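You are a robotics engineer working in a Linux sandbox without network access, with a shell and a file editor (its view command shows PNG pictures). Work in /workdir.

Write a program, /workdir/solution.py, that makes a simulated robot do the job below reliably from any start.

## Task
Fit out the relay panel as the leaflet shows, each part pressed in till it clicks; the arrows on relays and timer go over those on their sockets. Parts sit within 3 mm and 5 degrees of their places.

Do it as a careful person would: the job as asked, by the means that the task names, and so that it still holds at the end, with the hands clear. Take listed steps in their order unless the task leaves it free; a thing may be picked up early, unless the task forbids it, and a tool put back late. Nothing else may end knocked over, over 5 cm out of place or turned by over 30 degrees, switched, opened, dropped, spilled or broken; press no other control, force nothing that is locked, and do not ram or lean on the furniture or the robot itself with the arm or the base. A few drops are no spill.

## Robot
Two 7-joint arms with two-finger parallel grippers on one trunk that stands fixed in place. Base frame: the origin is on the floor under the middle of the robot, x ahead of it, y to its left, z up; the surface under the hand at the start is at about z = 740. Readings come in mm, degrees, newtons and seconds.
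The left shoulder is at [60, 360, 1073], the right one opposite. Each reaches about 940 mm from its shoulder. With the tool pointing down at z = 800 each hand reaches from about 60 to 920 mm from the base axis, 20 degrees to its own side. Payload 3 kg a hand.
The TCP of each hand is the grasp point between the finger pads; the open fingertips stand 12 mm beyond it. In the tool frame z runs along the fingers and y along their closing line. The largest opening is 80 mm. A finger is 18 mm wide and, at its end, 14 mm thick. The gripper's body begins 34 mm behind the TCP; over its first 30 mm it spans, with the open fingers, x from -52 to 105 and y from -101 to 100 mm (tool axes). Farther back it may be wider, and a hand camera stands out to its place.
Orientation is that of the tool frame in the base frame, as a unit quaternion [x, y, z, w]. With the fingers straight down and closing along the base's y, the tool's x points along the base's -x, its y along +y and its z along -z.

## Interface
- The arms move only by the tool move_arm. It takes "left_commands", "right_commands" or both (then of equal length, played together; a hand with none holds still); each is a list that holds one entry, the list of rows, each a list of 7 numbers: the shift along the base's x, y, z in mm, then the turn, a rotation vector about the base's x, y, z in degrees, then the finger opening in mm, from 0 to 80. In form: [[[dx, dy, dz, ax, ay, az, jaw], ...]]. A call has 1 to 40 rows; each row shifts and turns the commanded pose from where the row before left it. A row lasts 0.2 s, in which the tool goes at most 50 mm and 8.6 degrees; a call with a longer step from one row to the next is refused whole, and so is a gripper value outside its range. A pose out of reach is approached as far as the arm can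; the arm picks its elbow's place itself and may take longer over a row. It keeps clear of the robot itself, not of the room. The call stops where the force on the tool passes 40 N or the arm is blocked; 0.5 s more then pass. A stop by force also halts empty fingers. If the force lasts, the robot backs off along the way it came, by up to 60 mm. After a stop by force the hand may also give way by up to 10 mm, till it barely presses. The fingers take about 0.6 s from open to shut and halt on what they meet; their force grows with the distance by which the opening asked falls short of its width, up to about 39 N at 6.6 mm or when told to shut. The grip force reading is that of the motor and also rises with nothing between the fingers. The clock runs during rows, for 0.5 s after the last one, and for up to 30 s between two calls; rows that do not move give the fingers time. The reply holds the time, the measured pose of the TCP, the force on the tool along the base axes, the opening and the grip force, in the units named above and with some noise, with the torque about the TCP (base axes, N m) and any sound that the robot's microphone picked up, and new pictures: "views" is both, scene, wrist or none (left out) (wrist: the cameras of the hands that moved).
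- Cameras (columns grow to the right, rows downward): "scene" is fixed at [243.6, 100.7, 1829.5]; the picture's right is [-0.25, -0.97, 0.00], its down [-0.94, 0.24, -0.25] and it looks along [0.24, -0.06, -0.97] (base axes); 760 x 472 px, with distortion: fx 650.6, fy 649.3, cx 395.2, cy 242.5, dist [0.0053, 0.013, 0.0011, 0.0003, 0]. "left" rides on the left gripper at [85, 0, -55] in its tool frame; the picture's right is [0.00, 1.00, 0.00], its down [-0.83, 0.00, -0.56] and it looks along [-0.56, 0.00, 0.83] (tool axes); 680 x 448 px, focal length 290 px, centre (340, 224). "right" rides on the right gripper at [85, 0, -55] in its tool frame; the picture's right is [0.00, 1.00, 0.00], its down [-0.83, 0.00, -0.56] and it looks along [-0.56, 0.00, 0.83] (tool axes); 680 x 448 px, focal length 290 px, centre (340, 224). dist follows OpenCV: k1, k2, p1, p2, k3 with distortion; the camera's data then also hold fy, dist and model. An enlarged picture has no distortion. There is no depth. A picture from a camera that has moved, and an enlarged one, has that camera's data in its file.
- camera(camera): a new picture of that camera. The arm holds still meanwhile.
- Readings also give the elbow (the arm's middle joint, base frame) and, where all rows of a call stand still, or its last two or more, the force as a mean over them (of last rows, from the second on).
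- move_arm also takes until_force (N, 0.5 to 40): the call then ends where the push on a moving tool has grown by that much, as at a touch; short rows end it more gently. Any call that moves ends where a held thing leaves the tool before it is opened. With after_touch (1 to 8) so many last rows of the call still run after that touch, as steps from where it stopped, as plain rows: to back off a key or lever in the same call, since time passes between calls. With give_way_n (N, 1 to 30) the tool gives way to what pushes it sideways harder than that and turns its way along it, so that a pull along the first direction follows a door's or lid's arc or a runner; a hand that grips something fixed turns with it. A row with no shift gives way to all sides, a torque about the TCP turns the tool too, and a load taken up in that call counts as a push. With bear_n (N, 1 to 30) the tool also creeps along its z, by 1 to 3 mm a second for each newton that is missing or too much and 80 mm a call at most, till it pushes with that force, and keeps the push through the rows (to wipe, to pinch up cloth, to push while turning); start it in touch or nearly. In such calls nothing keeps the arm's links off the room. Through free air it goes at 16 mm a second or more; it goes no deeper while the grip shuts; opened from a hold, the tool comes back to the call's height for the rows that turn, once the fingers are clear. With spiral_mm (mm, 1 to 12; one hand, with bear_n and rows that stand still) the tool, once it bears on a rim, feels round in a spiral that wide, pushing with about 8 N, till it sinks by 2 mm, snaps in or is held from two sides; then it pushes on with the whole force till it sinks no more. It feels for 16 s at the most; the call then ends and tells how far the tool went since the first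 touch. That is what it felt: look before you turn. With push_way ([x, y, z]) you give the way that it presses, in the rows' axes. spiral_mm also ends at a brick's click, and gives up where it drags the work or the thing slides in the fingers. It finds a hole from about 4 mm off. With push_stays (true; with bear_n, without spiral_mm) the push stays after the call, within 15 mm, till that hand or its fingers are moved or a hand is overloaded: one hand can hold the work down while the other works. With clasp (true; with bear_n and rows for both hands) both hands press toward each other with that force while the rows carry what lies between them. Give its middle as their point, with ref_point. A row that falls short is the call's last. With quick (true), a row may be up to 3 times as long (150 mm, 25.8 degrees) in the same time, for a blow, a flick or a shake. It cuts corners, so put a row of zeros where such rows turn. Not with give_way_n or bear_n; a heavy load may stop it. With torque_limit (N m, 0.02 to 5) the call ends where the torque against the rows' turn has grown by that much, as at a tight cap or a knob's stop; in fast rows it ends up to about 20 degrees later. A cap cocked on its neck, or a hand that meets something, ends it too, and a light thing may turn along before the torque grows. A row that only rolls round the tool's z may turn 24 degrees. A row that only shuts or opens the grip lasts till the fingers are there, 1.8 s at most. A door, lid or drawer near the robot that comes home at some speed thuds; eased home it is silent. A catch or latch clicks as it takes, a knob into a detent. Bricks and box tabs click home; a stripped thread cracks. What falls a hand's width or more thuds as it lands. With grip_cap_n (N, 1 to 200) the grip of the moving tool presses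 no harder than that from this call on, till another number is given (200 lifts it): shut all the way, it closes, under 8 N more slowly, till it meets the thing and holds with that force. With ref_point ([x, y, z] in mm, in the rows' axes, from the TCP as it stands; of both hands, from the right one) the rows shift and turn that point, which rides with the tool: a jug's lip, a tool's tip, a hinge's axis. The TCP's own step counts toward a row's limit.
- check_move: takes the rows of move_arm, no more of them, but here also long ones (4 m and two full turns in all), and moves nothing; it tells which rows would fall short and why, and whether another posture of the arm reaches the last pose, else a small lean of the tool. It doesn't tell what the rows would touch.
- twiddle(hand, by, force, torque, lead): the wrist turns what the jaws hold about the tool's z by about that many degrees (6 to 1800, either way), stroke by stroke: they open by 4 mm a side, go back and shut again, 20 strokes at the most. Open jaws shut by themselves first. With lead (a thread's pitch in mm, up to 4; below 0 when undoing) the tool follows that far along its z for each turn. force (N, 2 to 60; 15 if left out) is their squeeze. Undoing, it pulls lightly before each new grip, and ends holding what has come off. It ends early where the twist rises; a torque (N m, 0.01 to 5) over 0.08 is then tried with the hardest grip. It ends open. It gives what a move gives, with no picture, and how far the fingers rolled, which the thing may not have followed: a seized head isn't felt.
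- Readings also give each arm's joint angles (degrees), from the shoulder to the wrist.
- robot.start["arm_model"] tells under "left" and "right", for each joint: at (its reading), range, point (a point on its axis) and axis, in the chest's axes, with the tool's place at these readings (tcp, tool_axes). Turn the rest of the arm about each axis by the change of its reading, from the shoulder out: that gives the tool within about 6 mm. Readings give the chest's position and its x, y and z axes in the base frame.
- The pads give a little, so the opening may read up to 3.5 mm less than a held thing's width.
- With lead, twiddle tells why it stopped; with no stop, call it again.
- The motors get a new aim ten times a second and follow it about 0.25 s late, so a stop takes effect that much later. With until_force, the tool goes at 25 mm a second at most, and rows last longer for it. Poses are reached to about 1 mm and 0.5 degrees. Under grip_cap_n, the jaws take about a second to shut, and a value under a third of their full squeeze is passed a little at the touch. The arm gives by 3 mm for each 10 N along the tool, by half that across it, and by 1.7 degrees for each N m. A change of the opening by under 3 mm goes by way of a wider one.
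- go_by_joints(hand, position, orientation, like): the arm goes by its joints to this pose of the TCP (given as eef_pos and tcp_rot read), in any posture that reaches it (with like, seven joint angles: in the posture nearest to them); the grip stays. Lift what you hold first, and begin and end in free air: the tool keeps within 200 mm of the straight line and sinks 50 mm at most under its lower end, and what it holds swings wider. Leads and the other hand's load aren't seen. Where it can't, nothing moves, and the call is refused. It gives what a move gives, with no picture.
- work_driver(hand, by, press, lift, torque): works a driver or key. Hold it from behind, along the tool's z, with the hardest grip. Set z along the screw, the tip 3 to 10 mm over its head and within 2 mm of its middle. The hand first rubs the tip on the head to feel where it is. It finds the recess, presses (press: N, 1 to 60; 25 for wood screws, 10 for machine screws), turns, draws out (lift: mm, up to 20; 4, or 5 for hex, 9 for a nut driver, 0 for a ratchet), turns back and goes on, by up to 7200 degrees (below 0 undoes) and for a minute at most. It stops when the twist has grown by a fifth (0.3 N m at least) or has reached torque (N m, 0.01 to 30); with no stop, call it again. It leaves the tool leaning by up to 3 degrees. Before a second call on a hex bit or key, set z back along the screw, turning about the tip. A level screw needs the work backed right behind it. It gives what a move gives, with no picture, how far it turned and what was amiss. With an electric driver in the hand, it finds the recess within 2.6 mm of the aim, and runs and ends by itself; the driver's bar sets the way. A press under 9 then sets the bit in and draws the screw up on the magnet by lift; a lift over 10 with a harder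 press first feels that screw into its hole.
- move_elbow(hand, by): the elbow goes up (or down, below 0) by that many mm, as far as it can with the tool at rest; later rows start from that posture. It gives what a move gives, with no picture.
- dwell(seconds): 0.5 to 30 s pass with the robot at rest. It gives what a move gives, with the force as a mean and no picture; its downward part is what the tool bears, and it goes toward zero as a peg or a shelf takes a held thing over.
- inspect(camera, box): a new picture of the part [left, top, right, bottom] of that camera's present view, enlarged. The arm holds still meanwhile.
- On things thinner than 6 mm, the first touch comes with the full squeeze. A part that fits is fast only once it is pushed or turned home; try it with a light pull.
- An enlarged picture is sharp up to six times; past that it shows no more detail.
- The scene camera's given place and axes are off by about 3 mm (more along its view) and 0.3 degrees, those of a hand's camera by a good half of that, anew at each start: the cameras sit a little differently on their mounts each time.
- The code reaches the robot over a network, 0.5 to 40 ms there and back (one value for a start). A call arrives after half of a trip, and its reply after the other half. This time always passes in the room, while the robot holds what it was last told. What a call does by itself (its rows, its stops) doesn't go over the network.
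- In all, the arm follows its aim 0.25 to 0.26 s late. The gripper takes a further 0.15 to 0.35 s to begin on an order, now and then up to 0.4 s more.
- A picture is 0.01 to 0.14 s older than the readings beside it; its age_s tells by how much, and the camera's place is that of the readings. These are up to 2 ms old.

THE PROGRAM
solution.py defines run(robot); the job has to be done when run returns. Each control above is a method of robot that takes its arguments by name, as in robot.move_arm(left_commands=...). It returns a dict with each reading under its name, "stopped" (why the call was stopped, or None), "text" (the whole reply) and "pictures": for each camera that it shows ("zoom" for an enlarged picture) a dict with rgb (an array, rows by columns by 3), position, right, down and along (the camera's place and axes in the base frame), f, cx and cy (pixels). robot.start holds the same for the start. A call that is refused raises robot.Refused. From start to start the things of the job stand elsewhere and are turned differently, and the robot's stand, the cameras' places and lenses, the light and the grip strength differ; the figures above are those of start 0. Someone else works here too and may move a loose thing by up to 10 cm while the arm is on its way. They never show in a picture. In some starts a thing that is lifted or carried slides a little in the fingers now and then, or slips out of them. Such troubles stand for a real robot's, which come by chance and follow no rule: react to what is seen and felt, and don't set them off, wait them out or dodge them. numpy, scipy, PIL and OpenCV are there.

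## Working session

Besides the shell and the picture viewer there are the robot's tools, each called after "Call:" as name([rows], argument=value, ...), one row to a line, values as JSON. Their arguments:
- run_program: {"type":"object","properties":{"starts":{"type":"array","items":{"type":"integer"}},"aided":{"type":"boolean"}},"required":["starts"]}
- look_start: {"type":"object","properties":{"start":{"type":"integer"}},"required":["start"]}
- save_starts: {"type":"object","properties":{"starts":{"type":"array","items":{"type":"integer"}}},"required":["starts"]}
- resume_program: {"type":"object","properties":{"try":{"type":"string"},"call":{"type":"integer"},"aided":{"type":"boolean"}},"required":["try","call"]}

Start 0 reads:
time: 0.0
left_eef_pos: [456.3, 310.9, 1049.7]
left_tcp_rot: [0.0, 1.0, 0.0, 0.0]
left_wrist_force: [0.3, -0.8, -0.4]
left_ft_torque: [0.0, 0.01, 0.02]
left_width: 80.0
left_gripper_force: 0.0
left_joint angles: [3.5, -24.6, 3.4, 147.3, 1.7, 57.4, 5.7]
left_elbow: [5.7, 362.2, 1394.5]
right_eef_pos: [664.4, -141.4, 1016.7]
right_tcp_rot: [0.0, 1.0, 0.0, 0.0]
right_wrist_force: [0.5, 0.5, -0.2]
right_ft_torque: [0.02, 0.01, 0.01]
right_width: 80.1
right_gripper_force: 0.0
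right_joint angles: [15.6, 19.1, 4.8, 101.0, -1.8, 59.9, 21.0]
right_elbow: [234.3, -305.0, 1344.7]
chest position: [-0.0, -0.2, 1072.9]
chest axes: [[1.0, 0.0, 0.0], [0.0, 1.0, 0.0], [0.0, 0.0, 1.0]]
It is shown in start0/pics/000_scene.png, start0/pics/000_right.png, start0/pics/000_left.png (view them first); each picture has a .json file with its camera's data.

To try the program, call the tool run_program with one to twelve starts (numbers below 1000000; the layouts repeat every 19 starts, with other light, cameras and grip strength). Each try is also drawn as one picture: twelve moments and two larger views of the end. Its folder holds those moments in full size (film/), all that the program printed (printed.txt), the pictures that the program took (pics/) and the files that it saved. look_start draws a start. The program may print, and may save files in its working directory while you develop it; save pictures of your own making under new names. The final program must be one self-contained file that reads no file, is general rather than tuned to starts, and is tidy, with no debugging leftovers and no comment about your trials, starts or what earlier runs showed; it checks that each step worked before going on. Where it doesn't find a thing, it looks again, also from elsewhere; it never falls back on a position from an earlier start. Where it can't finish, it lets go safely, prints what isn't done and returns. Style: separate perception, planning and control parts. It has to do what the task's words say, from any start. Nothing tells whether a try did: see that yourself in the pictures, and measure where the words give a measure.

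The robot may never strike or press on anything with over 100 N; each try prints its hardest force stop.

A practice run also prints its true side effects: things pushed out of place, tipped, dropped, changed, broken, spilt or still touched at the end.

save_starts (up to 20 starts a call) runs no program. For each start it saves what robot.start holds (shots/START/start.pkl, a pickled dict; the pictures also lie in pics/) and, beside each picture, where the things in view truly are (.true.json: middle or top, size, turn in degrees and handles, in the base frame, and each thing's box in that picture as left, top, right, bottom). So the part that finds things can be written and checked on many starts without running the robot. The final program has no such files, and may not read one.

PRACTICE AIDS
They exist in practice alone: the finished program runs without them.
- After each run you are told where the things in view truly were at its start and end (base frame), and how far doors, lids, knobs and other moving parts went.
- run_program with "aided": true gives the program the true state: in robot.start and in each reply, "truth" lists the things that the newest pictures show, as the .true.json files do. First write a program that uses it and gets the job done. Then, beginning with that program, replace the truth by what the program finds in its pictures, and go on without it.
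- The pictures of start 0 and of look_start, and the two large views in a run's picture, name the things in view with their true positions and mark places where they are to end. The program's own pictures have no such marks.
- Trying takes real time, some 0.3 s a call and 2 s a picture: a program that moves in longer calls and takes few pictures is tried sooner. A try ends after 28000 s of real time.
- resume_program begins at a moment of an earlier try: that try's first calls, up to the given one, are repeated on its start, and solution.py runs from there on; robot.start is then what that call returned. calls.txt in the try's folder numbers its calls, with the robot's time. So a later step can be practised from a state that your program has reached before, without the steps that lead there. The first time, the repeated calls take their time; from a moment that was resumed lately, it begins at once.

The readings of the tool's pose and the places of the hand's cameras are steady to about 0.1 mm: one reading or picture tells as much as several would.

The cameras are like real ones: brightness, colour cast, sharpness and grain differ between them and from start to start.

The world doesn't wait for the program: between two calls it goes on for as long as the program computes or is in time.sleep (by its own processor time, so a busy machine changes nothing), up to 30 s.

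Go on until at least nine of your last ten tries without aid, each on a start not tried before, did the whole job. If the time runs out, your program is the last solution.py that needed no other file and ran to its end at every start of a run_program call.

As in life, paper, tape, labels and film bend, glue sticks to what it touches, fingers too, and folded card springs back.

```bash
cd /workdir; ls -laR . | head -50; nproc; free -g; python3 -c "import cv2, scipy, numpy; print(cv2.__version__, scipy.__version__, numpy.__version__)"; cat start0/pics/*.json
```

```text
.:
total 16
drwxr-xr-x  4 agent agent 4096 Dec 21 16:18 .
drwxr-xr-x 22 root  root  4096 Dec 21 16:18 ..
drwxr-xr-x  2 agent agent 4096 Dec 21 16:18 pics
drwxr-xr-x  3 agent agent 4096 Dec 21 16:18 start0

./pics:
total 8
drwxr-xr-x 2 agent agent 4096 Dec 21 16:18 .
drwxr-xr-x 4 agent agent 4096 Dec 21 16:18 ..

./start0:
total 12
drwxr-xr-x 3 agent agent 4096 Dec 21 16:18 .
drwxr-xr-x 4 agent agent 4096 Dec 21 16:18 ..
drwxr-xr-x 2 agent agent 4096 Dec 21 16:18 pics

./start0/pics:
total 1280
drwxr-xr-x 2 agent agent   4096 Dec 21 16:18 .
drwxr-xr-x 3 agent agent   4096 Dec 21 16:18 ..
-rw-r--r-- 1 agent agent    190 Jan  1  1970 000_left.json
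-rw-r--r-- 1 agent agent 410897 Jan  1  1970 000_left.png
-rw-r--r-- 1 agent agent    194 Jan  1  1970 000_right.json
-rw-r--r-- 1 agent agent 409249 Jan  1  1970 000_right.png
-rw-r--r-- 1 agent agent    270 Jan  1  1970 000_scene.json
-rw-r--r-- 1 agent agent 464993 Jan  1  1970 000_scene.png
2
               total        used        free      shared  buff/cache   available
Mem:               3           0           3           0           0           3
Swap:              0           0           0
4.12.0 1.16.1 2.3.5
{"position": [371.0, 310.6, 1105.0], "right": [-0.0003, 1.0, -0.0], "down": [0.8267, 0.0003, 0.5625], "along": [0.5625, 0.0001, -0.8267], "f": 290.1, "cx": 340.0, "cy": 224.0, "age_s": 0.02}{"position": [580.3, -141.7, 1072.6], "right": [-0.0005, 1.0, 0.0002], "down": [0.8268, 0.0003, 0.5626], "along": [0.5626, 0.0004, -0.8268], "f": 290.1, "cx": 340.0, "cy": 224.0, "age_s": 0.029}{"position": [243.6, 100.7, 1829.5], "right": [-0.251, -0.968, 0.0], "down": [-0.9375, 0.2431, -0.249], "along": [0.2411, -0.0625, -0.9685], "f": 650.6, "cx": 395.2, "cy": 242.5, "fy": 649.3, "dist": [0.0053, 0.013, 0.0011, 0.0003, 0], "model": "radial", "age_s": 0.038}
```

View /workdir/start0/pics/000_scene.png

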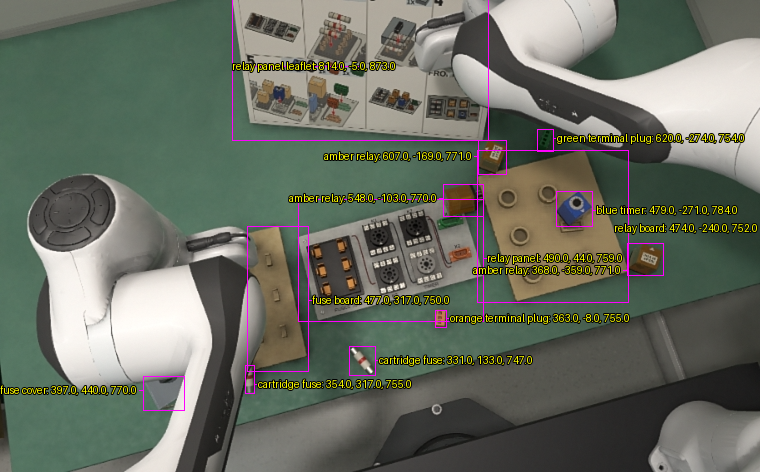

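View /workdir/start0/pics/000_right.png

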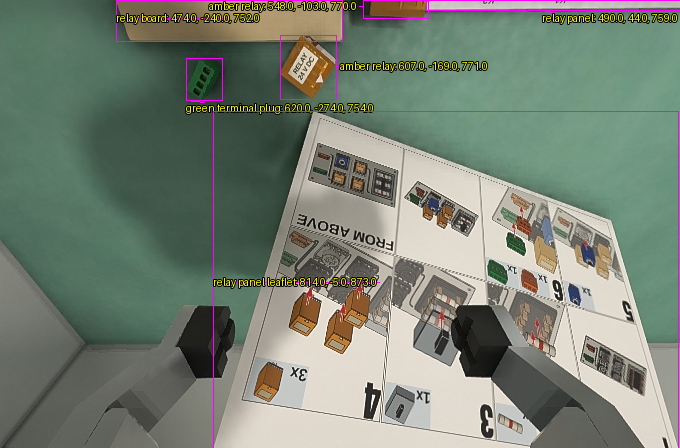

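View /workdir/start0/pics/000_left.png

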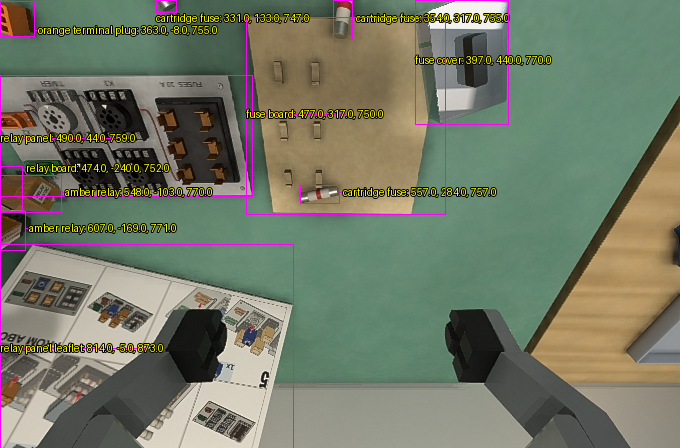

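Call:
save_starts(starts=[0,1,2,3,4,5,6,7,8,9,10,11,12,13,14,15,16,17,18])

```text
shots/0: start.pkl, pics/000_scene.true.json, pics/000_right.true.json, pics/000_left.true.json
shots/1: start.pkl, pics/000_scene.true.json, pics/000_right.true.json, pics/000_left.true.json
shots/2: start.pkl, pics/000_scene.true.json, pics/000_right.true.json, pics/000_left.true.json
shots/3: start.pkl, pics/000_scene.true.json, pics/000_right.true.json, pics/000_left.true.json
shots/4: start.pkl, pics/000_scene.true.json, pics/000_right.true.json, pics/000_left.true.json
shots/5: start.pkl, pics/000_scene.true.json, pics/000_right.true.json, pics/000_left.true.json
shots/6: start.pkl, pics/000_scene.true.json, pics/000_right.true.json, pics/000_left.true.json
shots/7: start.pkl, pics/000_scene.true.json, pics/000_right.true.json, pics/000_left.true.json
shots/8: start.pkl, pics/000_scene.true.json, pics/000_right.true.json, pics/000_left.true.json
shots/9: start.pkl, pics/000_scene.true.json, pics/000_right.true.json, pics/000_left.true.json
shots/10: start.pkl, pics/000_scene.true.json, pics/000_right.true.json, pics/000_left.true.json
shots/11: start.pkl, pics/000_scene.true.json, pics/000_right.true.json, pics/000_left.true.json
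shots/12: start.pkl, pics/000_scene.true.json, pics/000_right.true.json, pics/000_left.true.json
shots/13: start.pkl, pics/000_scene.true.json, pics/000_right.true.json, pics/000_left.true.json
shots/14: start.pkl, pics/000_scene.true.json, pics/000_right.true.json, pics/000_left.true.json
shots/15: start.pkl, pics/000_scene.true.json, pics/000_right.true.json, pics/000_left.true.json
shots/16: start.pkl, pics/000_scene.true.json, pics/000_right.true.json, pics/000_left.true.json
shots/17: start.pkl, pics/000_scene.true.json, pics/000_right.true.json, pics/000_left.true.json
shots/18: start.pkl, pics/000_scene.true.json, pics/000_right.true.json, pics/000_left.true.json
```

```bash
cd /workdir; ls -R shots | head -40; cat shots/0/pics/*scene*.true.json
```

```text
shots:
0
1
10
11
12
13
14
15
16
17
18
2
3
4
5
6
7
8
9

shots/0:
pics
start.pkl

shots/0/pics:
000_left.json
000_left.png
000_left.true.json
000_right.json
000_right.png
000_right.true.json
000_scene.json
000_scene.png
000_scene.true.json

shots/1:
pics
start.pkl

{"time_s": 0.0, "things": [{"name": "relay panel", "centre": [490.0, 44.0, 759.0], "size": [290.0, 150.0, 38.0], "yaw": -90.0, "tilt": 0, "foot_top_z": [740.0, 778.0], "box": [298, 199, 483, 321]}, {"name": "cartridge fuse", "centre": [557.0, 284.0, 757.0], "size": [51.0, 14.0, 14.0], "yaw": 103.0, "tilt": 0, "foot_top_z": [750.0, 764.0]}, {"name": "cartridge fuse", "centre": [354.0, 317.0, 755.0], "size": [51.0, 14.0, 14.0], "yaw": -11.0, "tilt": 19, "foot_top_z": [739.0, 770.0], "box": [245, 365, 254, 393]}, {"name": "cartridge fuse", "centre": [331.0, 133.0, 747.0], "size": [51.0, 14.0, 14.0], "yaw": -155.0, "tilt": 0, "foot_top_z": [740.0, 754.0], "box": [349, 346, 375, 375]}, {"name": "fuse cover", "centre": [397.0, 440.0, 770.0], "size": [74.0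, 104.0, 51.0], "yaw": 107.0, "tilt": 8, "foot_top_z": [740.0, 801.0], "box": [143, 376, 184, 410]}, {"name": "amber relay", "centre": [548.0, -103.0, 770.0], "size": [34.0, 34.0, 63.0], "yaw": 175.0, "tilt": 89, "foot_top_z": [746.0, 794.0], "box": [443, 184, 483, 216]}, {"name": "amber relay", "centre": [607.0, -169.0, 771.0], "size": [34.0, 34.0, 63.0], "yaw": 143.0, "tilt": 0, "foot_top_z": [740.0, 803.0], "box": [478, 140, 506, 174]}, {"name": "amber relay", "centre": [368.0, -359.0, 771.0], "size": [34.0, 34.0, 63.0], "yaw": 53.0, "tilt": 0, "foot_top_z": [740.0, 803.0], "box": [627, 243, 663, 275]}, {"name": "blue timer", "centre": [479.0, -271.0, 784.0], "size": [34.0, 34.0, 67.0], "yaw": -69.0, "tilt": 0, "foot_top_z": [750.0, 817.0], "box": [556, 191, 592, 226]}, {"name": "green terminal plug", "centre": [620.0, -274.0, 754.0], "size": [32.0, 15.0, 29.0], "yaw": -38.0, "tilt": 0, "foot_top_z": [740.0, 769.0], "box": [537, 129, 553, 151]}, {"name": "orange terminal plug", "centre": [363.0, -8.0, 755.0], "size": [25.0, 15.0, 29.0], "yaw": -20.0, "tilt": 0, "foot_top_z": [740.0, 769.0], "box": [435, 310, 446, 327]}, {"name": "relay panel leaflet", "centre": [814.0, -5.0, 873.0], "size": [420.0, 193.0, 265.0], "yaw": -110.0, "tilt": 0, "foot_top_z": [740.0, 1005.0], "box": [232, -3, 488, 140]}, {"name": "fuse board", "centre": [477.0, 317.0, 750.0], "size": [200.0, 230.0, 21.0], "yaw": -91.0, "tilt": 0, "foot_top_z": [740.0, 761.0], "box": [247, 226, 308, 371]}, {"name": "relay board", "centre": [474.0, -240.0, 752.0], "size": [200.0, 230.0, 24.0], "yaw": -90.0, "tilt": 0, "foot_top_z": [740.0, 764.0], "box": [477, 150, 628, 302]}]}
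```

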